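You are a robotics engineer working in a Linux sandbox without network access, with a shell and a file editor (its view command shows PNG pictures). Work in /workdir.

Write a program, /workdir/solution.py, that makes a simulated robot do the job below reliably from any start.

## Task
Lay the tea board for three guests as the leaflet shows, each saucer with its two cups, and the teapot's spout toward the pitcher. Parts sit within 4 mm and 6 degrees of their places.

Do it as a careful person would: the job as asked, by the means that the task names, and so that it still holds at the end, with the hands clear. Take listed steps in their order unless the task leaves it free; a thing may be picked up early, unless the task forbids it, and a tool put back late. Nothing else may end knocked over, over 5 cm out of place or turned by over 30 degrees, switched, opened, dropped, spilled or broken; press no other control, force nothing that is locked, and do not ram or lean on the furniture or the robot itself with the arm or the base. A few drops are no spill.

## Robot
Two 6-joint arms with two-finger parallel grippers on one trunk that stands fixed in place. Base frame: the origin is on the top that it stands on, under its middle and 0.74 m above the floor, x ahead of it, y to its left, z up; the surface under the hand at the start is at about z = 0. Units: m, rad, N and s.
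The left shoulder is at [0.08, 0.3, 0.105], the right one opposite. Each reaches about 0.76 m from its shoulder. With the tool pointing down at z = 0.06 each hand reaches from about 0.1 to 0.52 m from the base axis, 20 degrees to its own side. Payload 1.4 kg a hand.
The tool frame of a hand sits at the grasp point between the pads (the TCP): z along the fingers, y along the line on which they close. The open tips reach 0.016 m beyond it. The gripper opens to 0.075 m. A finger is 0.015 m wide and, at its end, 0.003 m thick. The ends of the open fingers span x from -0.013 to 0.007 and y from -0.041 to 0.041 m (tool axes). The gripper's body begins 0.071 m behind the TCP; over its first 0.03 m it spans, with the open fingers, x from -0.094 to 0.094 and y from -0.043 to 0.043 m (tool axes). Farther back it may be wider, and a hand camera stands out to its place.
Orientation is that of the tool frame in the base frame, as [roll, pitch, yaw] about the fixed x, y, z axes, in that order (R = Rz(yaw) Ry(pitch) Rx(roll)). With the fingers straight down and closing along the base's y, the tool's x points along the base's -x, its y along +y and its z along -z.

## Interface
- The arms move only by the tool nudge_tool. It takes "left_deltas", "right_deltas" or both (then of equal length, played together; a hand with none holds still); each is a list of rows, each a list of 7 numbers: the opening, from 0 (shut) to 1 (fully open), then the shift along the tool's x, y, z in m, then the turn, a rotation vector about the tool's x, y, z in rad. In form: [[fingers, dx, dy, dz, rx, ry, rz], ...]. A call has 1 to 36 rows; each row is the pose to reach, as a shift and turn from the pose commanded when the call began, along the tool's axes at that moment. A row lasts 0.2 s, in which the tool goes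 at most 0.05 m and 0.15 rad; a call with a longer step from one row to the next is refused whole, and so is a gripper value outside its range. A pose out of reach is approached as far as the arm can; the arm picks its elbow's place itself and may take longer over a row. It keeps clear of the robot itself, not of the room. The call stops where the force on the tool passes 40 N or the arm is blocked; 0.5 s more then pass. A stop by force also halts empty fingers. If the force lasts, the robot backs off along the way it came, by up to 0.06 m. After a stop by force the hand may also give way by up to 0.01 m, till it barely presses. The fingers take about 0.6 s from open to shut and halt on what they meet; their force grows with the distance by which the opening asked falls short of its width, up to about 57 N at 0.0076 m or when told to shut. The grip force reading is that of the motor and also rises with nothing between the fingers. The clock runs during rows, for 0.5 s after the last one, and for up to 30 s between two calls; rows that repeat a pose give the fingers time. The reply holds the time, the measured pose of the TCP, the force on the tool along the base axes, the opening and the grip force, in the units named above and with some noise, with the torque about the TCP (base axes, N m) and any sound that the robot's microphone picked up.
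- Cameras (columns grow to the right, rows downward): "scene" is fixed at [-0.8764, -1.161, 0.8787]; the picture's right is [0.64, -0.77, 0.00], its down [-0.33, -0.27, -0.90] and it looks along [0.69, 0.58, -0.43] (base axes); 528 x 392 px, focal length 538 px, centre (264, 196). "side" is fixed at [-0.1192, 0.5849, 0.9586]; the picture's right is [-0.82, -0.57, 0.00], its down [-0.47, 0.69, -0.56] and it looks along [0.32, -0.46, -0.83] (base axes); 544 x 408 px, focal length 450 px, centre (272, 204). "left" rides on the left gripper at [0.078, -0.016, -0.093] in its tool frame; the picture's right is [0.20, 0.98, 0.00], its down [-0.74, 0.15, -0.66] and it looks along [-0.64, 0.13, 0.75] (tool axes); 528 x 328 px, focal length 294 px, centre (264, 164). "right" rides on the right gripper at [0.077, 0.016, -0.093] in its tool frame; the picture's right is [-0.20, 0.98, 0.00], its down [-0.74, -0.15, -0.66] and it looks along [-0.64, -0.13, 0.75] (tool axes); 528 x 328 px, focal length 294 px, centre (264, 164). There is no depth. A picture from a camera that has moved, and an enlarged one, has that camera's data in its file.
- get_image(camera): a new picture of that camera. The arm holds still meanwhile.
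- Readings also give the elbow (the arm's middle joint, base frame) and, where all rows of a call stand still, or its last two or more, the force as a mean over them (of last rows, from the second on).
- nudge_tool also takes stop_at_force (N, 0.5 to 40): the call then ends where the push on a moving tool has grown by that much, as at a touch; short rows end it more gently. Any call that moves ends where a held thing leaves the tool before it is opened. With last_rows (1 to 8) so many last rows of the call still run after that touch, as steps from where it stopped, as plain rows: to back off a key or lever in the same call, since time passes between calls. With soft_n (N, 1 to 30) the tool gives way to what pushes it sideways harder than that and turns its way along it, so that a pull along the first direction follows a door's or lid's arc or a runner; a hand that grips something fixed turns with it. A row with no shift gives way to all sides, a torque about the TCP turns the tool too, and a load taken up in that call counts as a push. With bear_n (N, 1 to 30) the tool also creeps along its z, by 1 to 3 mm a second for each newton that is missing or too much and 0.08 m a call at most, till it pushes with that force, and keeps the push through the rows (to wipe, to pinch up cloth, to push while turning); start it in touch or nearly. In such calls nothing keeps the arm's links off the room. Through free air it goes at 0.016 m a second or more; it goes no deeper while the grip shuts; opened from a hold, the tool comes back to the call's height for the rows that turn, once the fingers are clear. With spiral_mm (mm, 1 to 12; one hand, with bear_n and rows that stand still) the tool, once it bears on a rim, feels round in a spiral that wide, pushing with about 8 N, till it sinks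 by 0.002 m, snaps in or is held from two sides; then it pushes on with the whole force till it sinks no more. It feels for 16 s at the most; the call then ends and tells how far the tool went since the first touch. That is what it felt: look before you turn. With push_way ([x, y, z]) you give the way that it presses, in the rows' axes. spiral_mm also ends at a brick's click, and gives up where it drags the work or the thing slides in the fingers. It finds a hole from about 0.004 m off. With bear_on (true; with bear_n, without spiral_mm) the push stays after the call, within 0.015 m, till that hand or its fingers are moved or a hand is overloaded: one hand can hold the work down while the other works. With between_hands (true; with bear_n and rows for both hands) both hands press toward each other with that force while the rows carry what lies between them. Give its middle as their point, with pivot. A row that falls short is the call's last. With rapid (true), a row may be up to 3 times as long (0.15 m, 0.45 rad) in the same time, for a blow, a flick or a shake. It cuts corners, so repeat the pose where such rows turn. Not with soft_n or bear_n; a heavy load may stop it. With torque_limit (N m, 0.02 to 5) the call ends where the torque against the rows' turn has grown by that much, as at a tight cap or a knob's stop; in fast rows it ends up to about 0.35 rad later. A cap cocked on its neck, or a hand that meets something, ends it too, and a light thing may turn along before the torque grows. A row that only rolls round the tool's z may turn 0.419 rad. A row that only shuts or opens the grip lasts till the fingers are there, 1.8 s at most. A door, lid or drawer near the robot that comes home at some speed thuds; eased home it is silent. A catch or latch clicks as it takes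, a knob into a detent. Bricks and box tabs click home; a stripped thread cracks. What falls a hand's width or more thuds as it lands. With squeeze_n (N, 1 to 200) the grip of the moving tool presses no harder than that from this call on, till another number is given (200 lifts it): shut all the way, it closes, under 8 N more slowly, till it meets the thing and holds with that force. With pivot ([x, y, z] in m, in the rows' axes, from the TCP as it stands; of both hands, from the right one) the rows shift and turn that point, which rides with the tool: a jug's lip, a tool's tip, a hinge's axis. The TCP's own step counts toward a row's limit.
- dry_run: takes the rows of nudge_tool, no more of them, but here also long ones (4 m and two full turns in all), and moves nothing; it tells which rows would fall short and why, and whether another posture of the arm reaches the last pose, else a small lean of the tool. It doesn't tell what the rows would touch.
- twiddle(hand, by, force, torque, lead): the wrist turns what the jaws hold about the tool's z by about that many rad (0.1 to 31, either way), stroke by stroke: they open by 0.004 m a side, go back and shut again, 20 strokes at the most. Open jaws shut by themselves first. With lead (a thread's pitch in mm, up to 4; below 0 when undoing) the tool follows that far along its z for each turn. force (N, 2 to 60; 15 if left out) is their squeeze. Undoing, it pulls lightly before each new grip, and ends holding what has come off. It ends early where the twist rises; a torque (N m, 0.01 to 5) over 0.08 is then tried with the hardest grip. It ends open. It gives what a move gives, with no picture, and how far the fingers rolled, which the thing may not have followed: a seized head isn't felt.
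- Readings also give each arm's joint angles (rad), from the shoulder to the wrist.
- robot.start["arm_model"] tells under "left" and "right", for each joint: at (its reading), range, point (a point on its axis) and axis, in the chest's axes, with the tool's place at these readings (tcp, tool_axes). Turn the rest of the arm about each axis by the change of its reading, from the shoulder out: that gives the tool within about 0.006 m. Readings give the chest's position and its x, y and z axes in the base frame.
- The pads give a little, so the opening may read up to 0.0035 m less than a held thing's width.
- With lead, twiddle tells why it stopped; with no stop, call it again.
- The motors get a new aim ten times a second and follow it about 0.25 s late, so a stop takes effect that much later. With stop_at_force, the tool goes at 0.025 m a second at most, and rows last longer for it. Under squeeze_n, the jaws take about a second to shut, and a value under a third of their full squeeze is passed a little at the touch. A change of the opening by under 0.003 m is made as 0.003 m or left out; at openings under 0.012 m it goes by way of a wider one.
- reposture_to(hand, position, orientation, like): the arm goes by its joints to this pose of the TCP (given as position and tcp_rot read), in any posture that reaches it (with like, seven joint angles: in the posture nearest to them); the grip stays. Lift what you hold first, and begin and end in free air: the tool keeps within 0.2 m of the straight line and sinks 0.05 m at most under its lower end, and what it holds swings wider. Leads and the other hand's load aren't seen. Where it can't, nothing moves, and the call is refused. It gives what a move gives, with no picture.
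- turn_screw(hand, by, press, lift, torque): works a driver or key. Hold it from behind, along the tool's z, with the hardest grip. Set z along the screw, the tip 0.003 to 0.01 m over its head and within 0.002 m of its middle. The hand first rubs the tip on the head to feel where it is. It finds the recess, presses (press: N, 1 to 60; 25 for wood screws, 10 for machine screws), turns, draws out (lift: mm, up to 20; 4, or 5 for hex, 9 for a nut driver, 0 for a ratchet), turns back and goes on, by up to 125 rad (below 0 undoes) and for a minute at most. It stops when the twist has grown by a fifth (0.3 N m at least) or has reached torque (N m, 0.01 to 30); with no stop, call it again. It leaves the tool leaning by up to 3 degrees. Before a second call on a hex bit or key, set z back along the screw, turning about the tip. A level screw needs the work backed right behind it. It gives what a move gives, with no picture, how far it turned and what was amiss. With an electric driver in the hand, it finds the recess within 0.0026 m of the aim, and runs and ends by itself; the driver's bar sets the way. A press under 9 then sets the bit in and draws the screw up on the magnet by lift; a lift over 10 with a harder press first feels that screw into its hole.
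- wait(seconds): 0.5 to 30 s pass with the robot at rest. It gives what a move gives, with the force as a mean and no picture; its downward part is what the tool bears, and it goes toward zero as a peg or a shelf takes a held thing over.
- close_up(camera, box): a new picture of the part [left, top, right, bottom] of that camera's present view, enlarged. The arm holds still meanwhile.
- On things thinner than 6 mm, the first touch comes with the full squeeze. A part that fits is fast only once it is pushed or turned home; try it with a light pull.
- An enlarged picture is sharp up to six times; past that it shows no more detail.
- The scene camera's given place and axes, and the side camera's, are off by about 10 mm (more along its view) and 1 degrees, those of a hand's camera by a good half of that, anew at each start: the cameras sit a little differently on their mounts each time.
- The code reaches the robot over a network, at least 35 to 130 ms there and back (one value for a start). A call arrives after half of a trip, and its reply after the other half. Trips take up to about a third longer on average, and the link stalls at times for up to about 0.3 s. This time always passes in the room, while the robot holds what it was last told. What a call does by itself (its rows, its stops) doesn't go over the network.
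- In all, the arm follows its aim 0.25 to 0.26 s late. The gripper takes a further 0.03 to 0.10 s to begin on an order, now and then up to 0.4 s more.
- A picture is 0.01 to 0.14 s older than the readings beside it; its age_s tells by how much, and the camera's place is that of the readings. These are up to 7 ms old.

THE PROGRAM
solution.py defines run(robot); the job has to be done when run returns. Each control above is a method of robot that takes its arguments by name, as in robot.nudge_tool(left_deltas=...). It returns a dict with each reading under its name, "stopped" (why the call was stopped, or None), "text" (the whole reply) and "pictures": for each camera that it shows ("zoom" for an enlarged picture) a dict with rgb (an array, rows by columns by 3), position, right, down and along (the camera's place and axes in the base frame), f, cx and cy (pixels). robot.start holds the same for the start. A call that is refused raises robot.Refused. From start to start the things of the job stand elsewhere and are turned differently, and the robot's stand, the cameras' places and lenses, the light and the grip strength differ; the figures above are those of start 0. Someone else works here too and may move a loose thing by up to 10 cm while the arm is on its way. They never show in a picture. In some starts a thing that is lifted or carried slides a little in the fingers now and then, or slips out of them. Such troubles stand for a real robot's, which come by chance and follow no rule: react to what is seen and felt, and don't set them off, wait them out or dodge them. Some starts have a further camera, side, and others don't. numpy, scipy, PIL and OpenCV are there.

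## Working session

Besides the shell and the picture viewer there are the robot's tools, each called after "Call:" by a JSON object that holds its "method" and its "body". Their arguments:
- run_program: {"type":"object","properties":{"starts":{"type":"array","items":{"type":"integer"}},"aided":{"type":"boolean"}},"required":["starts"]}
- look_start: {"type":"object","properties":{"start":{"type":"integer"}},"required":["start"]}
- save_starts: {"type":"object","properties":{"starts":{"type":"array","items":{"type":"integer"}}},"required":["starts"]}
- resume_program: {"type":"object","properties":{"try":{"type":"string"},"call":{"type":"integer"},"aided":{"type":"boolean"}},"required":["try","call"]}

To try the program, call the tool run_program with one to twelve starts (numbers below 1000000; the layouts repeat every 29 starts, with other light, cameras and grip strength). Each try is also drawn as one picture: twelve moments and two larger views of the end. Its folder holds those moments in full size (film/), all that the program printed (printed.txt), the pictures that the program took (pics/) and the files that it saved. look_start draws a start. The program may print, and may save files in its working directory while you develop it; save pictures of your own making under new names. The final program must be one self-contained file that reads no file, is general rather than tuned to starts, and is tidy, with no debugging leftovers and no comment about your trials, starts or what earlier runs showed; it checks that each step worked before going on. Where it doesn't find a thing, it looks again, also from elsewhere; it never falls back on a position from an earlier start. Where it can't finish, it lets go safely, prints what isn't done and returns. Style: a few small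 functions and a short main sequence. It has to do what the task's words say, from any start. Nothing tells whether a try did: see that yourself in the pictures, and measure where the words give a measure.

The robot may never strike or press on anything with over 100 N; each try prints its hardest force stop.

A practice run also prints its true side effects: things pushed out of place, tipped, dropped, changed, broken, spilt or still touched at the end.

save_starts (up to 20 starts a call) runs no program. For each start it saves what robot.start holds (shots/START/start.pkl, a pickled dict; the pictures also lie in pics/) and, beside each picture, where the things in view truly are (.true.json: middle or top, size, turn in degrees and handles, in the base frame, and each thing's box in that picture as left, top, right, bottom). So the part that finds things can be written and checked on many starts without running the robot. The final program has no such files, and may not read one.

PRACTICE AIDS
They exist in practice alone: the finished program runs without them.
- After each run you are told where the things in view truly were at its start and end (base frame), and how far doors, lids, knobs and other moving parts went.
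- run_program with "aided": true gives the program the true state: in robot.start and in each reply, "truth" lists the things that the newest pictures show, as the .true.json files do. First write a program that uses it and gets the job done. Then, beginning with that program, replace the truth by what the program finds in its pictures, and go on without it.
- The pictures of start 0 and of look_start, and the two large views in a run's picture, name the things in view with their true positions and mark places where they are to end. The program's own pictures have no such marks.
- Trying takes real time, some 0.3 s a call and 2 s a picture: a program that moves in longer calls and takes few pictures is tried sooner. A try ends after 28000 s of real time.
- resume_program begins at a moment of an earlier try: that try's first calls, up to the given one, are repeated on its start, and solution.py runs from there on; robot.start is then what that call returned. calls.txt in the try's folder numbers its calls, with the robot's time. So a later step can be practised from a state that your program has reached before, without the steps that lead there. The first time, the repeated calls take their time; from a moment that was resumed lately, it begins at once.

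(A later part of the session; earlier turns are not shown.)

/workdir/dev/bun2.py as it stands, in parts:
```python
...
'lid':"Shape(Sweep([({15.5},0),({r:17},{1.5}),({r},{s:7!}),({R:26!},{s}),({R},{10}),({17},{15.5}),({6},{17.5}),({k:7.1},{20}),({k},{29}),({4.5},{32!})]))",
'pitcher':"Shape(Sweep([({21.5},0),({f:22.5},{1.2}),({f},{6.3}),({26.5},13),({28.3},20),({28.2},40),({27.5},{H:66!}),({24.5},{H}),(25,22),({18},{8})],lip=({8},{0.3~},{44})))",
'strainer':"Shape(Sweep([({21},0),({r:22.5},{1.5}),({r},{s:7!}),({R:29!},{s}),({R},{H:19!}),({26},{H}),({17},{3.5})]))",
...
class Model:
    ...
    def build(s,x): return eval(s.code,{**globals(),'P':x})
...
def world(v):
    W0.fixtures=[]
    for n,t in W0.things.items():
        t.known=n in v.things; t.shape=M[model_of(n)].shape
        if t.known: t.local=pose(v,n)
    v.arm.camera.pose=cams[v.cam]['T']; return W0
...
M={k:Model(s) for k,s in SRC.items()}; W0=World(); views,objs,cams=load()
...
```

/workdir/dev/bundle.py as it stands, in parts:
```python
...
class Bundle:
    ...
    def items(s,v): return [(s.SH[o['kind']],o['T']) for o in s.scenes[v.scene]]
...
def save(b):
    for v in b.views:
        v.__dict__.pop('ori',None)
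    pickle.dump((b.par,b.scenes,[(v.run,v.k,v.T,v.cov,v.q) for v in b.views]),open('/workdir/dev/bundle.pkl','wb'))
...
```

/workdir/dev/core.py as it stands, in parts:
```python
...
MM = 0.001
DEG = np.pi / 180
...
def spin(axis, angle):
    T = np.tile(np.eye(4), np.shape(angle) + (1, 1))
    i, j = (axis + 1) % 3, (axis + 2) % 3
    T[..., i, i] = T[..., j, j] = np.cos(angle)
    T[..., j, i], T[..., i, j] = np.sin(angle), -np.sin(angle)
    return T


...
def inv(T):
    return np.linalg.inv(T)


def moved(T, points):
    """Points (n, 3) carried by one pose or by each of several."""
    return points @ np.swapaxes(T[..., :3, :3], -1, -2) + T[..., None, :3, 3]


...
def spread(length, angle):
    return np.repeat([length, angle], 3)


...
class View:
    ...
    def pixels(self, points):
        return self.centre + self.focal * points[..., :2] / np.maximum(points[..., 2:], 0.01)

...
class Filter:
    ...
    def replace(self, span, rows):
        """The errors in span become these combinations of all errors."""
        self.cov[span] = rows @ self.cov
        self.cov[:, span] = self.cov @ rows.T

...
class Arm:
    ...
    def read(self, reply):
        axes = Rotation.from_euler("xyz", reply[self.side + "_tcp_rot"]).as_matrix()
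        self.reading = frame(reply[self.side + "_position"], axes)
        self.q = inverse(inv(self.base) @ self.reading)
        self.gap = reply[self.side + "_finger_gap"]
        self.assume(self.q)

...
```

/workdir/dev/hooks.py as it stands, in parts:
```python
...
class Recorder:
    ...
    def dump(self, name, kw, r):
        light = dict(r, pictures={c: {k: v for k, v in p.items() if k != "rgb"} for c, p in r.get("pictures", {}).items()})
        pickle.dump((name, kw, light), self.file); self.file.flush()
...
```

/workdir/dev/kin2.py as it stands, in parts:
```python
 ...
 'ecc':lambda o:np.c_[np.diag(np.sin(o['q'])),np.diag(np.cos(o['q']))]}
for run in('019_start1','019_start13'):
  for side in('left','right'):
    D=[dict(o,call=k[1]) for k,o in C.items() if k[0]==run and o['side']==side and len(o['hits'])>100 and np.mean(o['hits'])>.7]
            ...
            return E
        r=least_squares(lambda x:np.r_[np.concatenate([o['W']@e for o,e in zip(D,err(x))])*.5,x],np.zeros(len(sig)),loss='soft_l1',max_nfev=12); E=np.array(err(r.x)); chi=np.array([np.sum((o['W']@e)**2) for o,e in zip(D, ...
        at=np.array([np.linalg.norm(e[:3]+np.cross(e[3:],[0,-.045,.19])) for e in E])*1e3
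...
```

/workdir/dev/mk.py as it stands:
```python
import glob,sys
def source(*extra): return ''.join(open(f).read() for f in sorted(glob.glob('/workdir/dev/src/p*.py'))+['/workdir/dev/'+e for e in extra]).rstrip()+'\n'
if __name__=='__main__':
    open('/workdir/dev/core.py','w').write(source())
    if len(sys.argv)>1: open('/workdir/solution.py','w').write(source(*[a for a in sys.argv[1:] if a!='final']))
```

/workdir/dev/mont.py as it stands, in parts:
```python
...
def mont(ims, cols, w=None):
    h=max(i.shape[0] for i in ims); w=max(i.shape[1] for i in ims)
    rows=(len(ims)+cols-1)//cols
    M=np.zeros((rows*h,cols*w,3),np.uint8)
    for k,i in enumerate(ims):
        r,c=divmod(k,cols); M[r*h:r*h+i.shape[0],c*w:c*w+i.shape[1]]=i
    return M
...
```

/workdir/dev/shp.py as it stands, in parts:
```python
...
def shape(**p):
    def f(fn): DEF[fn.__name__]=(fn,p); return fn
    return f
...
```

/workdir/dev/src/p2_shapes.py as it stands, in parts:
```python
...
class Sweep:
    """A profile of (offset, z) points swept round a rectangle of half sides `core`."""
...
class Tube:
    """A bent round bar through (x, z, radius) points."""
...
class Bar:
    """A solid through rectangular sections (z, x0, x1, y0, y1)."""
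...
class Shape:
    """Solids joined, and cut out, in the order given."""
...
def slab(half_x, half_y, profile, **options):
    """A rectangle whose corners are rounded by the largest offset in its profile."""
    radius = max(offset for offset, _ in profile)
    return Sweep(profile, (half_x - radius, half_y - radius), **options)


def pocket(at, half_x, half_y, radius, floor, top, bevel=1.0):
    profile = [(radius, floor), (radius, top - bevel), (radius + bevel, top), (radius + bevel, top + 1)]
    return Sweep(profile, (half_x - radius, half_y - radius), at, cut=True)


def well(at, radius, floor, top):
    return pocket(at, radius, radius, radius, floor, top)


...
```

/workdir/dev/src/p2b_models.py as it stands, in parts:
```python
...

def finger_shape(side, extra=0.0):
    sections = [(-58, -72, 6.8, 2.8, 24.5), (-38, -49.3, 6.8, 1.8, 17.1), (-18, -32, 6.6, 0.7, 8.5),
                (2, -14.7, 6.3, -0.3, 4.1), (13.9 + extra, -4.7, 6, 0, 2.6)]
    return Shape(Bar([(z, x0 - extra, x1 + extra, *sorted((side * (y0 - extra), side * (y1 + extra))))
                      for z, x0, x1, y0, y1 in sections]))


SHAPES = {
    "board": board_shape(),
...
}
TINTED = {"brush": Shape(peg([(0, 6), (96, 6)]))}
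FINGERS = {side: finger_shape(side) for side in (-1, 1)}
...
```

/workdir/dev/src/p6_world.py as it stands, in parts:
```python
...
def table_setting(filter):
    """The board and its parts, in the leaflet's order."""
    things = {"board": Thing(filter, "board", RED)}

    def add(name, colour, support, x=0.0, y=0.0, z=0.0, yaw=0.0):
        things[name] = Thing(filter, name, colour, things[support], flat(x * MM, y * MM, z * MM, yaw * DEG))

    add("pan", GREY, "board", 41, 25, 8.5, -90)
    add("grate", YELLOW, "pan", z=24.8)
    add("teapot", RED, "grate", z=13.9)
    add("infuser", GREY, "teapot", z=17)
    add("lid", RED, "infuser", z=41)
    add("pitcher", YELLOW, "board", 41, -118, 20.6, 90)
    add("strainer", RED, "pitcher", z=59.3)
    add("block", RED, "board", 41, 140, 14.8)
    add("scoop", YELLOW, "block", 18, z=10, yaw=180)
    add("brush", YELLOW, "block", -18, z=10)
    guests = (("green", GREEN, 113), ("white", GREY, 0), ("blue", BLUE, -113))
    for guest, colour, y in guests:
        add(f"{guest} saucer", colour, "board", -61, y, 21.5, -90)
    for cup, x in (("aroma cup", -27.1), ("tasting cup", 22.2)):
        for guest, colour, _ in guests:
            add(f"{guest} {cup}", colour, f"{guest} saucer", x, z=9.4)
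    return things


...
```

```bash
cd /workdir/dev; export OMP_NUM_THREADS=1 OPENBLAS_NUM_THREADS=1
sed -e "s/for run in('019_start1','019_start13')/for run in('019_start13',)/; s/for side in('left','right')/for side in('right',)/; s/loss='soft_l1',max_nfev=12/max_nfev=30/" kin2.py > kin3.py; cat >> kin3.py <<'E'
        if names==['sag']:
            for o,e,c,a in zip(D,E,chi,at): print('   ',o['call'],o['q'],o['t'],e/spread(MM,DEG),round(c),round(a,1))
E
python kin3.py; sed -n 1,50p /workdir/runs/019_start13/printed.txt | grep -v '^\[[0-9]* [0-9]*s\] $' | cut -c1-180; grep -n "find" /workdir/runs/019_start13/printed.txt | head
```

```text
13 right 13 none chi 31/40 at 1.00 2.6 []
13 right 13 sag chi 10/17 at 0.71 2.6 [-0.17  0.22 -0.21 -3.47  1.31 -2.15  0.16 -0.59  0.57 -0.42 -0.53]
    52 [-0.03  0.2   0.18  1.35  0.27 -1.81] [ 0.    6.86  5.14 -0.23  0.04 -0.02] [ 0.38 -0.81  0.01 -0.26 -0.02  0.05] 5 0.4
    55 [ 0.23  0.44 -0.09  1.47 -0.11 -0.49] [ 0.    8.42  4.79 -0.6   0.17 -0.  ] [-0.42 -1.34  1.25 -0.36  0.   -0.33] 11 1.7
    58 [ 0.46  0.09  0.55  0.47 -0.71  0.85] [0.   6.39 5.65 0.6  0.25 0.01] [ 0.15 -1.   -0.08 -0.37  0.13 -0.5 ] 10 0.4
    61 [ 0.12  0.36 -0.06  1.04  0.02 -0.07] [ 0.    8.59  5.55  0.15  0.01 -0.  ] [ 0.09 -0.53 -0.38 -0.09 -0.01  0.11] 4 0.4
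    64 [ 0.31  0.54 -0.3   1.38 -0.19 -1.72] [ 0.    9.76  5.35 -0.04  0.34 -0.02] [ 0.22  1.64 -0.49  0.51  0.03 -0.03] 12 0.9
    73 [ 0.34  0.93 -0.86  1.5  -0.25 -1.95] [ 0.   12.23  5.38  0.11  0.36 -0.02] [-1.11  0.96 -2.04  0.14 -0.1   0.07] 80 2.6
    105 [ 0.41  0.69 -0.59  1.35  0.21 -0.81] [ 0.   10.81  5.36  0.06  0.03 -0.01] [ 0.54 -1.12 -0.8  -0.25 -0.16  0.29] 32 0.7
    108 [ 0.63  0.7  -0.58  1.45 -0.18 -1.92] [ 0.   10.93  5.41  0.08  0.33 -0.01] [ 0.1   0.99 -0.35  0.18  0.13 -0.1 ] 24 0.8
    111 [ 0.52 -0.21  0.83  0.74  0.79 -1.14] [ 0.    3.58  5.34  0.26 -0.3  -0.02] [ 0.68  0.51  1.04  0.19 -0.2  -0.15] 9 0.9
    114 [ 0.92  0.17  0.21  1.29  0.29 -1.64] [ 0.    6.64  5.21 -0.16  0.04 -0.02] [-0.56 -0.48  0.09 -0.14  0.18 -0.04] 4 0.2
    118 [0.86 0.35 0.02 1.4  0.12 0.91] [ 0.    7.85  4.9  -0.47 -0.25  0.02] [ 0.63  0.91  0.77  0.23 -0.12  0.16] 14 0.7
    133 [ 0.45  0.83 -0.77  1.1   0.13 -0.23] [ 0.   12.07  5.75  0.48 -0.03 -0.01] [-0.1   0.21 -0.29  0.07 -0.13  0.11] 10 0.6
    162 [ 1.36  0.45  0.17  0.16 -0.09  0.09] [ 0.    9.84  6.14  1.05  0.03 -0.  ] [ 1.1   0.22  1.1   0.14 -0.25 -0.04] 5 1.1
13 right 13 sign chi 9/16 at 0.71 2.5 [ 0.01 -0.06  0.03 -0.1  -0.27]
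13 right 13 dir chi 11/15 at 0.59 2.4 [ 0.01 -0.07 -0.01  0.03  0.02 -0.1 ]
13 right 13 scale chi 10/15 at 0.65 2.2 [-0.1   0.52  0.09 -0.07 -0.14 -0.13]
13 right 13 ecc chi 8/12 at 0.61 1.7 [ 0.09  0.04 -0.03 -0.7  -0.09 -0.    0.15 -0.01 -0.43 -0.46  0.2  -0.25]
13 right 13 links chi 8/14 at 0.51 2.6 []
      see board:63/0.96/0.7/8 board:512/0.88/0.8/5 board:770/0.89/0.5/6 board:404/0.92/0.6/7 board:589/0.91/0.3/9 board:104/0.85/0.5/0 board:275/0.85/0.8/3 board:741/0.91/0.9/14 bo
      see lid:137/0.85/0.9/19 block:168/0.75/1.0/15
[48 105s] ZOOM lid 15
      see !lid:121/0.01/0.0/0 block:232/0.81/0.9/7 grate:229/0.89/0.8/4
[53 120s] ZOOM lid 45
      see !lid:131/0.10/0.0/1 block:157/0.78/1.0/1 grate:244/0.88/0.9/6
[56 123s] ZOOM lid 75
      see block:179/0.86/1.0/10 !lid:123/0.10/0.0/0 teapot:27/0.67/1.0/1 strainer:126/0.87/1.0/4
[59 129s] ZOOM block 15
      see block:302/0.88/0.9/2 teapot:148/0.87/1.0/2 strainer:106/0.81/0.9/1
[62 132s] ZOOM block 45
      see block:342/0.82/0.9/3 strainer:206/0.89/0.7/1 teapot:65/0.88/1.0/3 !lid:140/0.00/0.0/0 grate:52/0.70/0.7/4
[65 136s] ZOOM block 75
      see !strainer:144/0.24/0.3/1 block:172/0.63/0.9/1 teapot:85/0.72/0.5/4 !pitcher:44/0.40/0.8/3
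[68 141s] ZOOM strainer 15
      see !strainer:190/0.47/0.6/15 block:31/0.68/0.5/2 !teapot:38/0.40/0.9/8 !pitcher:99/0.31/0.8/6
[71 145s] ZOOM strainer 45
      see strainer:198/0.89/0.8/12 block:274/0.88/0.9/4 teapot:30/0.96/1.0/2
[74 150s] ZOOM strainer 75
      see pan:118/0.82/0.7/30 infuser:159/0.61/0.3/18
[80 166s] ZOOM infuser 15
      see !infuser:191/0.78/0.1/47
[83 169s] ZOOM infuser 45
      see !infuser:171/0.76/0.6/47 pan:119/0.76/0.3/7 !grate:87/0.39/0.4/4
[87 176s] ZOOM infuser 75
[87 176s] route tight 3
      see grate:414/0.66/0.8/16 pan:121/0.53/0.7/2 board:200/0.63/0.8/15 teapot:152/0.79/1.0/5
[91 182s] ZOOM grate 15
      see !grate:589/0.55/0.8/63 pan:52/0.74/0.7/6 board:483/0.86/0.9/23 !teapot:228/0.41/0.9/12
[94 187s] ZOOM grate 45
      see grate:534/0.92/0.9/34 teapot:113/0.89/1.0/22 board:405/0.81/0.9/12 pan:222/0.63/0.7/13
[97 190s] ZOOM grate 75
      see !teapot:285/0.85/1.0/51 board:182/0.89/0.6/21 pitcher:47/0.72/0.8/17 block:79/0.76/1.0/29
```

```bash
cd /workdir/dev; export OMP_NUM_THREADS=1 OPENBLAS_NUM_THREADS=1
python - <<'E'
p='src/p2b_models.py'; s=open(p).read()
a=s.index('def pocket'); b=s.index('def finger_shape')
s=s[:a]+'''def pocket(at, half_x, half_y, radius, floor, top, bevel):
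    profile = [(radius, floor), (radius, top - bevel), (radius + bevel, top), (radius + bevel, top + 1)]
    return Sweep(profile, (half_x - radius, half_y - radius), at, cut=True)


def well(at, radius, floor, top, bevel):
    return pocket(at, radius, radius, radius, floor, top, bevel)


def peg(sections, x=0.0, cut=False):
    """A square bar through (z, half side) sections."""
    return Bar([(z, x - half, x + half, -half, half) for z, half in sections], cut)


def board_shape():
    saucers = [pocket((-60, y), 25.8, 49.8, 17.8, 20.5, 25, 1.5) for y in (-113, 0, 113)]
    return Shape(slab(100, 180, [(17, 0), (17, 23), (15, 25)]), *saucers, well((42, -118), 24, 20, 25, 1.5),
                 pocket((42, 25), 29.8, 62.8, 11.6, 8, 25, 1.5), pocket((42, 140), 33.7, 15.7, 6, 14, 25, 1.5))


def grate_shape():
    slots = [Bar([(z, x - 1.7, x + 1.7, -17.6, 17.6) for z in (-1, 17.7)], cut=True)
             for x in (-51, -42, -33, 33, 42, 51)]
    return Shape(slab(62.1, 29.1, [(6.3, 0), (7.4, 1.2), (7.4, 6.2), (10.9, 6.2), (10.9, 16.6), (10, 17.5)]),
                 well((0, 0), 22.7, 13, 17.5, 0.8), *slots)


def teapot_shape():
    body = [(20.6, 0), (21.6, 1), (21.6, 5.7), (28.6, 9), (36, 19), (37.4, 29), (35.6, 38), (31.1, 46), (26, 50.8),
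            (26, 60.8), (21.8, 60.8), (21.8, 51), (30, 38), (30, 22), (18, 8)]
    handle = [(-31, 43), (-48.5, 51.5), (-60.4, 42.8), (-60.9, 33.4), (-55.2, 23.3), (-45.9, 19.2), (-33, 16.7)]
    spout = [(34, 23.8, 7.8), (48.1, 30.2, 6.3), (54.2, 43.6, 5), (64.3, 56.2, 3.6)]
    return Shape(Sweep(body), Tube([(x, z, 3.6) for x, z in handle]), Tube(spout))


def scoop_shape():
    outline = [(84.4, 6.3, 4.9), (98, 11.1, 4.8), (127.6, 11.2, 0.8), (138, 6, -6)]
    walls = [Bar([(z, -6, top, *sorted((side * y, side * (y - 2.3)))) for z, y, top in outline[:3]])
             for side in (-1, 1)]
    return Shape(peg(HANDLE), Bar([(z, -6, -2.2, -y, y) for z, y, _ in outline]), *walls)


'''+s[b:]
a=s.index('SHAPES = {'); b=s.index('TINTED =')
s=s[:a]+'''HANDLE = [(0, 4), (2, 6), (84.3, 6)]
SHAPES = {
    "board": board_shape(),
    "pan": Shape(slab(62.1, 29, [(10.7, 0), (10.7, 28.9), (9.9, 29.7), (7.9, 29.7), (7.9, 3.4)])),
    "grate": grate_shape(),
    "teapot": teapot_shape(),
    "infuser": Shape(Sweep([(19.3, 0), (21.3, 2.5), (21.3, 38), (26, 38), (26, 46.9), (24.9, 48), (17.9, 48),
                            (17.9, 2)])),
    "lid": Shape(Sweep([(15, 0), (17.3, 2.2), (17.3, 7), (26, 7), (26, 10.2), (16.8, 14.9), (6.4, 17.4), (7.1, 20),
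                        (7.1, 29.6), (4, 32)])),
    "pitcher": Shape(Sweep([(23.2, 0), (23.2, 6), (27, 13), (28.4, 20), (28.6, 65.8), (25.3, 65.8), (25, 22),
                            (19.9, 8)], lip=(7.7, 0.21, 44))),
    "strainer": Shape(Sweep([(22.4, 0), (23.8, 1.2), (23.8, 7), (28.9, 7), (28.9, 19), (26.2, 19), (17.1, 3.3)])),
    "block": Shape(slab(33, 15, [(5.5, 0), (5.5, 49), (4.5, 50)]),
                   *(peg([(10, 6.4), (48.4, 6.4), (50, 8), (51, 8)], x, cut=True) for x in (-18, 18))),
    "scoop": scoop_shape(),
    "brush": Shape(peg(HANDLE), Sweep([(5.2, 84), (5.2, 96), (5.7, 110), (4, 121), (0.8, 130)])),
    "saucer": Shape(slab(49.1, 25.1, [(17.1, 0), (17.1, 12.6), (15.6, 14.1)]),
                    well((-27, 0), 12, 9.2, 14.1, 1.1), well((22, 0), 15, 9.2, 14.1, 1.1)),
    "aroma cup": Shape(Sweep([(11.3, 0), (11.3, 5.6), (15.4, 13.4), (15.8, 49), (14.8, 50), (13.1, 50), (13, 18),
                              (9, 9)])),
    "tasting cup": Shape(Sweep([(14.4, 0), (14.4, 6.4), (21.7, 13.8), (23, 20), (23.5, 29.5), (20.8, 29.5), (17, 14),
                                (11.7, 7)])),
}
'''+s[b:]
open(p,'w').write(s)
p='src/p6_world.py'; s=open(p).read()
for x,y in [('41, 25, 8.5','42, 25, 8'),('z=24.8','z=23.7'),('z=13.9','z=13'),('z=17)','z=22.8)'),('41, -118, 20.6','42, -118, 20'),('z=59.3','z=58.8'),('41, 140, 14.8','42, 140, 14'),('-61, y, 21.5','-60, y, 20.5'),('-27.1','-27'),('22.2','22'),('z=9.4','z=9.2')]:
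    assert x in s,x; s=s.replace(x,y)
open(p,'w').write(s)
E
python mk.py; python bun2.py 1:159 1:162 13:163 1:182 13:195 1:140 1:143 13:154 1:134 1:71 1:81 13:128 >/dev/null; cat s9.py s1.py
```

```text
from s1 import *
def world(i):
    P=pickle.load(open(f'poses/{i}.pkl','rb')); robot=type('R',(),dict(start=load(i))); W=World(); arms=[Arm(robot,W.filter,h) for h in('left','right')]
    for A in arms: A.foot.local,A.chain.errors,A.camera.local=P[A.side]
    for n,t in W.things.items():
        if n in P: t.local,t.known=P[n],True
    W.fixtures.append((LEAFLET,P['leaflet'])); return W,arms
def tilt(G): return round(np.arctan2(-G[2,0],-G[2,2])/DEG)
if __name__=='__main__':
  for i in map(int,sys.argv[1:]):
    W,arms=world(i); t0=time.time(); out=[]
    for t in list(W.things.values())[1:]:
        for k in range(3):
            if not t.known: break
            NOTES.clear()
            try: m=plan_move(W,arms,t)
            except Failed:
                n=NOTES[-1]; r=min(np.linalg.norm((t.pose-A.base)[:2,3]) for A in arms)
                out.append(f'!{t.name}(here {min(c.min() for c in n[2].values()):.1f} there {min(c.min() for c in n[3].values()):.1f} r={r:.2f})'); break
            if m.spot is not None or m.cost>1.8 or len(sys.argv)==2: out.append(f"{t.name}{'>' if m.spot is not None else ':'}{m.arm.side[0]}{m.cost:.1f}/{tilt(t.pose@m.pick)},{tilt((t.target if m.spot is None else m.spot)@m.grip)}")
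            if m.spot is None: break
            t.local=m.spot
        t.local,t.known=t.target,True
    print(i,round(time.time()-t0),'s',' '.join(out),flush=True)
import sys,time,pickle,core; from core import *; from data import scan; from mont import load,mont,Image
np.set_printoptions(precision=2,suppress=True,linewidth=190)
NOTES=[]; core.note=lambda *a: NOTES.append(a)
NAME={'drip pan':'pan','bamboo grate':'grate','clay teapot':'teapot','teapot infuser':'infuser','clay lid':'lid','sharing pitcher':'pitcher','copper strainer':'strainer','tool block':'block','bamboo scoop':'scoop','pot brush':'brush'}
def name(n): return NAME.get(n,n.replace('oblong ',''))
def overlay(W,view,scale=1.5,items=None):
    view.arm.assume(view.q); im=cv2.resize((255*(view.rgb/255)**0.7).astype('u1'),None,fx=scale,fy=scale,interpolation=cv2.INTER_CUBIC)
    for t in items or W.known():
        T=inv(view.arm.camera.pose)@t.pose
        if not view.contains(moved(T,t.shape.skin)).any(): continue
        for u in (view.pixels(moved(T,view.edges(t.shape,T,W.screens(view,t))[0]))+.5)*scale-.5: cv2.circle(im,(int(u[0]*16),int(u[1]*16)),8,(0,255,255),-1,cv2.LINE_AA,4)
    return im
def setup(i):
    L,truth=scan(i); st=load(i); robot=type('R',(),dict(start=st)); W=World(); arms={h:Arm(robot,W.filter,h) for h in('left','right')}
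    first=[View(A,st['pictures'][h]) for h,A in arms.items()]; V=[]
    for tag,h,rd,gap,pic in L[:21]:
        A=arms[h]; A.q=inverse(inv(A.base)@rd); A.gap=gap; V.append(View(A,pic))
    for A in arms.values(): A.table_hue=table_hue([v for v in V[:20] if v.arm is A])
    return W,arms,first,V,truth
def errors(W,truth):
    P=[];Q=[];out={}
    for t in truth:
        th=W.things[name(t['name'])]
        if th.known: P.append(moved(th.pose,th.shape.middle[None])[0][:2]); Q.append(t['centre'][:2]); out[th.name]=(th,t)
    P,Q=np.array(P),np.array(Q); k=np.linalg.norm(P-Q,axis=1)<0.03; a,b=P[k]-P[k].mean(0),Q[k]-Q[k].mean(0)
    ang=np.arctan2(np.sum(a[:,0]*b[:,1]-a[:,1]*b[:,0]),np.sum(a*b)); R=spin(2,ang)[:2,:2]; E=np.linalg.norm((P-P[k].mean(0))@R.T+Q[k].mean(0)-Q,axis=1)*1e3
    bad=[]
    for e,(th,t) in zip(E,out.values()):
        y=(heading(th.pose@inv(th.kind.rest))+ang)/DEG-t['yaw']+(90 if th.kind.stick else 0)+(90 if th.name=='block' else 0); per=180 if th.kind.ways==2 else 360; y=(y+per/2)%per-per/2
        if th.kind.ways==0 or th.name=='pitcher': y=0
        if e>4.5 or abs(y)>4: bad.append(f'{th.name}:{e:.0f}mm,{y:.0f}deg')
    return np.median(E).round(1),bad,[n for n,t in W.things.items() if not t.known]
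def study(W,first,V):
    for v in first: W.check_fingers(v)
    W.find([W.things['board']],V)
    W.find_leaflet(V)
    for least in (0.55,0.25): W.find([t for t in W.things.values() if not t.known],V,least)
if __name__=='__main__':
    for i in map(int,sys.argv[1:]):
        t0=time.time(); NOTES.clear(); W,arms,first,V,truth=setup(i); study(W,first,V[:20])
        print(i,round(time.time()-t0),'s',*errors(W,truth),'fingers',[round(float(n[3].hits),2) for n in NOTES if n[0]=='finger'],flush=True)
        weak=[]
        mid=lambda n: moved(n[6],n[2].shape.middle[None])
        for t in W.known():
            F=[n for n in NOTES if n[0]=='find' and n[2] is t]; b=[n for n in F if not n[4] and not n[5]][-1]; near=lambda n: np.linalg.norm(mid(n)-mid(b))<0.035
            riv=max([n[3] for n in F if not near(n) and not n[5]]+[0]); oth=max([(n[3],n[2].name) for n in NOTES if n[0]=='find' and n[2] is not t and near(n) and not n[4]]+[(0,'')])
            if b[3]<0.42 or b[3]-riv<0.2 or b[3]-oth[0]<0.15: weak.append(f'{t.name}:{b[3]:.2f}/{riv:.2f}/{oth[0]:.2f}{oth[1]}')
        print('   ',*weak,flush=True); pickle.dump({**{n:t.pose for n,t in W.things.items() if t.known},'leaflet':W.fixtures[-1][1],**{h:(A.foot.local,A.chain.errors,A.camera.local) for h,A in arms.items()}},open(f'poses/{i}.pkl','wb'))
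        if len(sys.argv)==2:
            Image.fromarray(mont([overlay(W,V[k],1.2) for k in(2,3,6,7,12,13,16,17,20)],3)).save('a.png')Traceback (most recent call last):
  File "<stdin>", line 2, in <module>
ValueError: substring not found
```

View /workdir/dev/a.png

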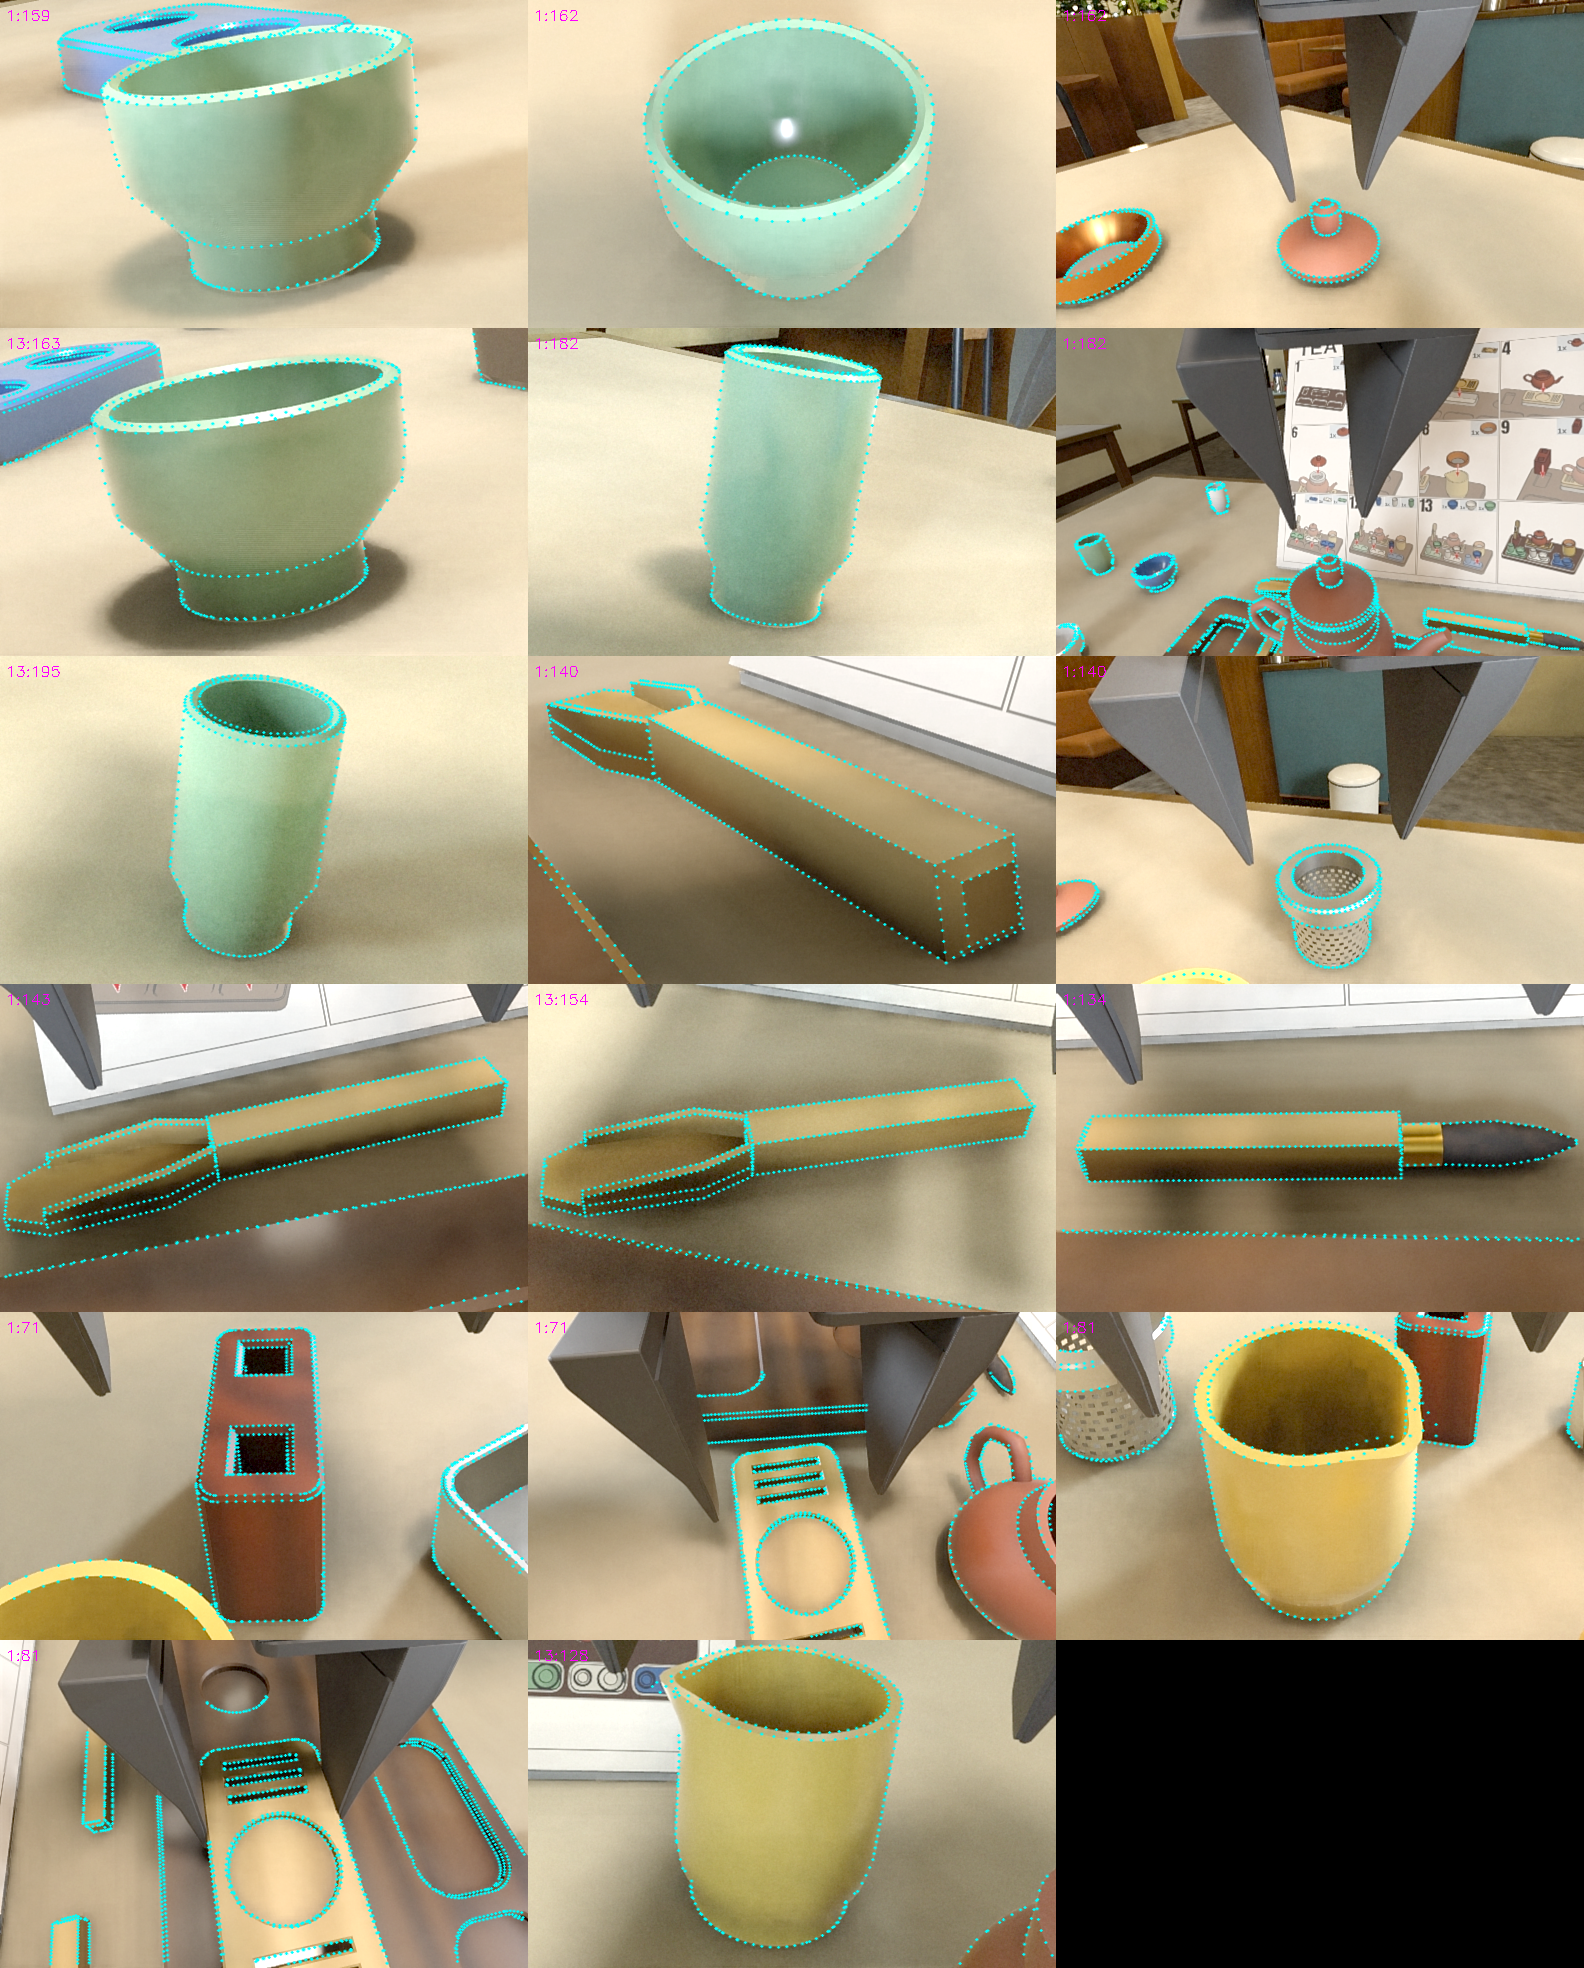

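```bash
cd /workdir/dev; export OMP_NUM_THREADS=1 OPENBLAS_NUM_THREADS=1
python - <<'E'
p='src/p2_shapes.py'; s=open(p).read()
s=s.replace("floor, top, bevel=1.0):","floor, top, bevel):").replace("def well(at, radius, floor, top):\n    return pocket(at, radius, radius, radius, floor, top)","def well(at, radius, floor, top, bevel):\n    return pocket(at, radius, radius, radius, floor, top, bevel)")
open(p,'w').write(s)
p='src/p2b_models.py'; s=open(p).read()
a=s.index('def board_shape'); b=s.index('def finger_shape')
s=s[:a]+'''def board_shape():
    saucers = [pocket((-60, y), 25.8, 49.8, 17.8, 20.5, 25, 1.5) for y in (-113, 0, 113)]
    return Shape(slab(100, 180, [(17, 0), (17, 23), (15, 25)]), *saucers, well((42, -118), 24, 20, 25, 1.5),
                 pocket((42, 25), 29.8, 62.8, 11.6, 8, 25, 1.5), pocket((42, 140), 33.7, 15.7, 6, 14, 25, 1.5))


def grate_shape():
    slots = [Bar([(z, x - 1.7, x + 1.7, -17.6, 17.6) for z in (-1, 17.7)], cut=True)
             for x in (-51, -42, -33, 33, 42, 51)]
    return Shape(slab(62.1, 29.1, [(6.3, 0), (7.4, 1.2), (7.4, 6.2), (10.9, 6.2), (10.9, 16.6), (10, 17.5)]),
                 well((0, 0), 22.7, 13, 17.5, 0.8), *slots)


def teapot_shape():
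    body = [(20.6, 0), (21.6, 1), (21.6, 5.7), (28.6, 9), (36, 19), (37.4, 29), (35.6, 38), (31.1, 46), (26, 50.8),
            (26, 60.8), (21.8, 60.8), (21.8, 51), (30, 38), (30, 22), (18, 8)]
    handle = [(-31, 43), (-48.5, 51.5), (-60.4, 42.8), (-60.9, 33.4), (-55.2, 23.3), (-45.9, 19.2), (-33, 16.7)]
    spout = [(34, 23.8, 7.8), (48.1, 30.2, 6.3), (54.2, 43.6, 5), (64.3, 56.2, 3.6)]
    return Shape(Sweep(body), Tube([(x, z, 3.6) for x, z in handle]), Tube(spout))


def scoop_shape():
    outline = [(84.4, 6.3, 4.9), (98, 11.1, 4.8), (127.6, 11.2, 0.8), (138, 6, -6)]
    walls = [Bar([(z, -6, top, *sorted((side * y, side * (y - 2.3)))) for z, y, top in outline[:3]])
             for side in (-1, 1)]
    return Shape(peg(HANDLE), Bar([(z, -6, -2.2, -y, y) for z, y, _ in outline]), *walls)


'''+s[b:]
a=s.index('SHAPES = {'); b=s.index('TINTED =')
s=s[:a]+'''HANDLE = [(0, 4), (2, 6), (84.3, 6)]
SHAPES = {
    "board": board_shape(),
    "pan": Shape(slab(62.1, 29, [(10.7, 0), (10.7, 28.9), (9.9, 29.7), (7.9, 29.7), (7.9, 3.4)])),
    "grate": grate_shape(),
    "teapot": teapot_shape(),
    "infuser": Shape(Sweep([(19.3, 0), (21.3, 2.5), (21.3, 38), (26, 38), (26, 46.9), (24.9, 48), (17.9, 48),
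                            (17.9, 2)])),
    "lid": Shape(Sweep([(15, 0), (17.3, 2.2), (17.3, 7), (26, 7), (26, 10.2), (16.8, 14.9), (6.4, 17.4), (7.1, 20),
                        (7.1, 29.6), (4, 32)])),
    "pitcher": Shape(Sweep([(23.2, 0), (23.2, 6), (27, 13), (28.4, 20), (28.6, 65.8), (25.3, 65.8), (25, 22),
                            (19.9, 8)], lip=(7.7, 0.21, 44))),
    "strainer": Shape(Sweep([(22.4, 0), (23.8, 1.2), (23.8, 7), (28.9, 7), (28.9, 19), (26.2, 19), (17.1, 3.3)])),
    "block": Shape(slab(33, 15, [(5.5, 0), (5.5, 49), (4.5, 50)]),
                   *(peg([(10, 6.4), (48.4, 6.4), (50, 8), (51, 8)], x, cut=True) for x in (-18, 18))),
    "scoop": scoop_shape(),
    "brush": Shape(peg(HANDLE), Sweep([(5.2, 84), (5.2, 96), (5.7, 110), (4, 121), (0.8, 130)])),
    "saucer": Shape(slab(49.1, 25.1, [(17.1, 0), (17.1, 12.6), (15.6, 14.1)]),
                    well((-27, 0), 12, 9.2, 14.1, 1.1), well((22, 0), 15, 9.2, 14.1, 1.1)),
    "aroma cup": Shape(Sweep([(11.3, 0), (11.3, 5.6), (15.4, 13.4), (15.8, 49), (14.8, 50), (13.1, 50), (13, 18),
                              (9, 9)])),
    "tasting cup": Shape(Sweep([(14.4, 0), (14.4, 6.4), (21.7, 13.8), (23, 20), (23.5, 29.5), (20.8, 29.5), (17, 14),
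                                (11.7, 7)])),
}
'''+s[b:]
open(p,'w').write(s)
p='src/p6_world.py'; s=open(p).read()
for x,y in [('41, 25, 8.5','42, 25, 8'),('z=24.8','z=23.7'),('z=13.9','z=13'),('z=17)','z=22.8)'),('41, -118, 20.6','42, -118, 20'),('z=59.3','z=58.8'),('41, 140, 14.8','42, 140, 14'),('-61, y, 21.5','-60, y, 20.5'),('-27.1','-27'),('22.2','22'),('z=9.4','z=9.2')]:
    assert x in s,x; s=s.replace(x,y)
open(p,'w').write(s)
E
python mk.py; cat > t1.py <<'E'
from bun2 import *
for m in M.values(): m.shape=m.build(m.x)
ims=[]
for v in views:
    if (v.run,v.call) in(('019_start1',85),('019_start13',134),('019_start13',128)):
        W=world(v); T=inv(v.arm.camera.pose)@W.things['pitcher'].pose; H=v.focal
        x,y=np.meshgrid(np.arange(-45,45,.17),np.arange(-45,45,.17)); P=np.dstack([x,y,0*x+65.8])*MM
        im=cv2.remap(v.rgb,v.pixels(moved(T,P)).astype('f4'),None,cv2.INTER_CUBIC); im=((im/im.max())**.6*255).astype('u1')
        for p in W.things['pitcher'].shape.creases[0]:
            if p[2]>.06: cv2.circle(im,tuple(((p[:2]/MM+45)/.17).astype(int).tolist()),1,(255,0,0),-1)
        ims.append(im)
Image.fromarray(mont(ims,3)).save('a.png')
E
python t1.py
```

```text
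019_start1 [1.1 0.8 1.  1.2 1.3 1.2 1.1 1.8 1.  0.2 4.1] -0.5985231264419734 (6.640859185875703-3.36693266352317j)
019_start13 [0.6 1.4 1.8 1.7 1.4 1.1 1.  2.  0.7 0.6 0.2] -1.715051957929624 (-7.175253079577115-0.2854845123679839j)
```

View /workdir/dev/a.png

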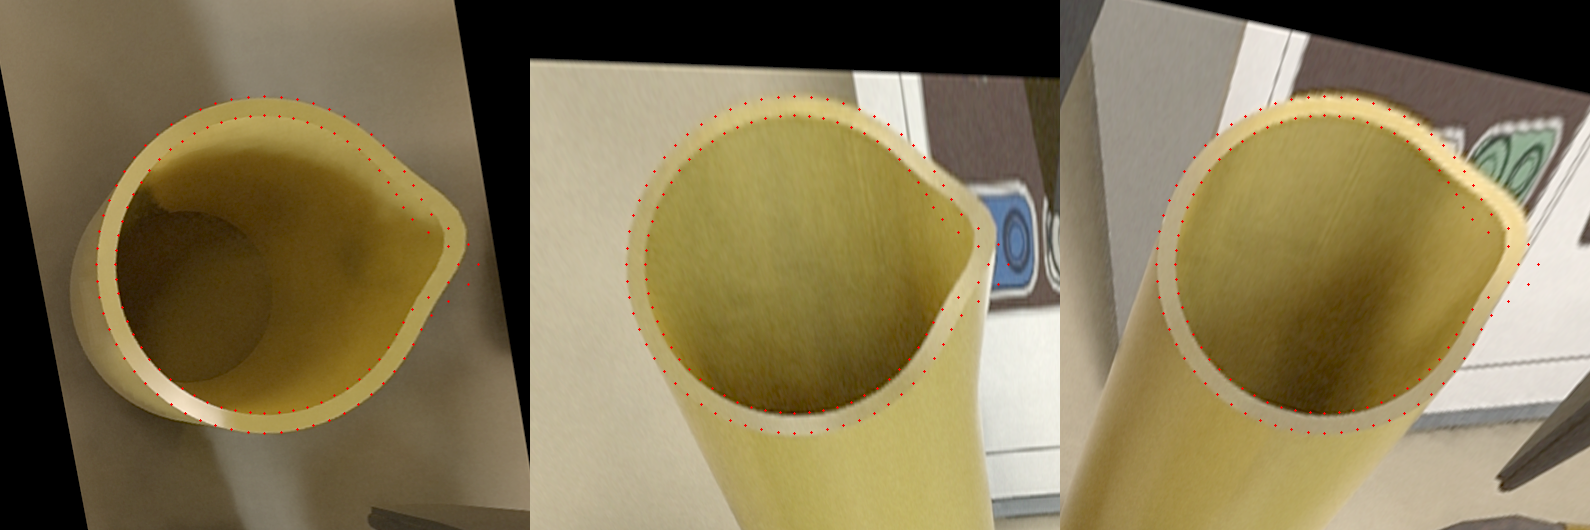

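```bash
cd /workdir/dev; export OMP_NUM_THREADS=1 OPENBLAS_NUM_THREADS=1
cat > t2.py <<'E'
from bun2 import *
for k,o in objs.items():
    if k[0]>'019' and k[1]=='pitcher': o['T']=o['T']@spin(2,-9.5*DEG)
M['pitcher'].x[-3:]=6.2,0.33,44
pickle.dump(({k:(m.src,m.x) for k,m in M.items()},objs,cams),open('bun2.pkl','wb'))
E
sed -i 's/{8},{0.3~},{44}/{6.2},{0.33~},{44}/' bun2.py; python t2.py >/dev/null; python bun2.py fit 2 1.5 1.2 1.2| grep pitcher; python t1.py >/dev/null
```

```text
2.0 True infuser:0.76 lid:0.11 pan:0.78 grate:0.83 pitcher:0.45 block:0.86 teapot:0.86 strainer:0.79 board:0.89 brush:0.84 scoop:0.91 saucer:0.85 tasting cup:0.85 aroma cup:0.81
1.5 True infuser:0.78 lid:0.12 pan:0.80 grate:0.83 pitcher:0.71 block:0.87 teapot:0.86 strainer:0.80 board:0.90 brush:0.85 scoop:0.92 saucer:0.87 tasting cup:0.85 aroma cup:0.82
1.2 True infuser:0.79 lid:0.12 pan:0.80 grate:0.84 pitcher:0.81 block:0.87 teapot:0.86 strainer:0.80 board:0.91 brush:0.85 scoop:0.92 saucer:0.87 tasting cup:0.86 aroma cup:0.82
1.2 True infuser:0.79 lid:0.12 pan:0.80 grate:0.84 pitcher:0.84 block:0.87 teapot:0.87 strainer:0.80 board:0.91 brush:0.85 scoop:0.92 saucer:0.87 tasting cup:0.86 aroma cup:0.82
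pitcher Shape(Sweep([(22.6,0),(23,0.39),(23,6.2),(26.8,13),(28.4,20),(28.4,40),(28.6,65.8),(25.2,65.8),(25,22),(19.3,9)],lip=(5.7,0.31,44.9)))
```

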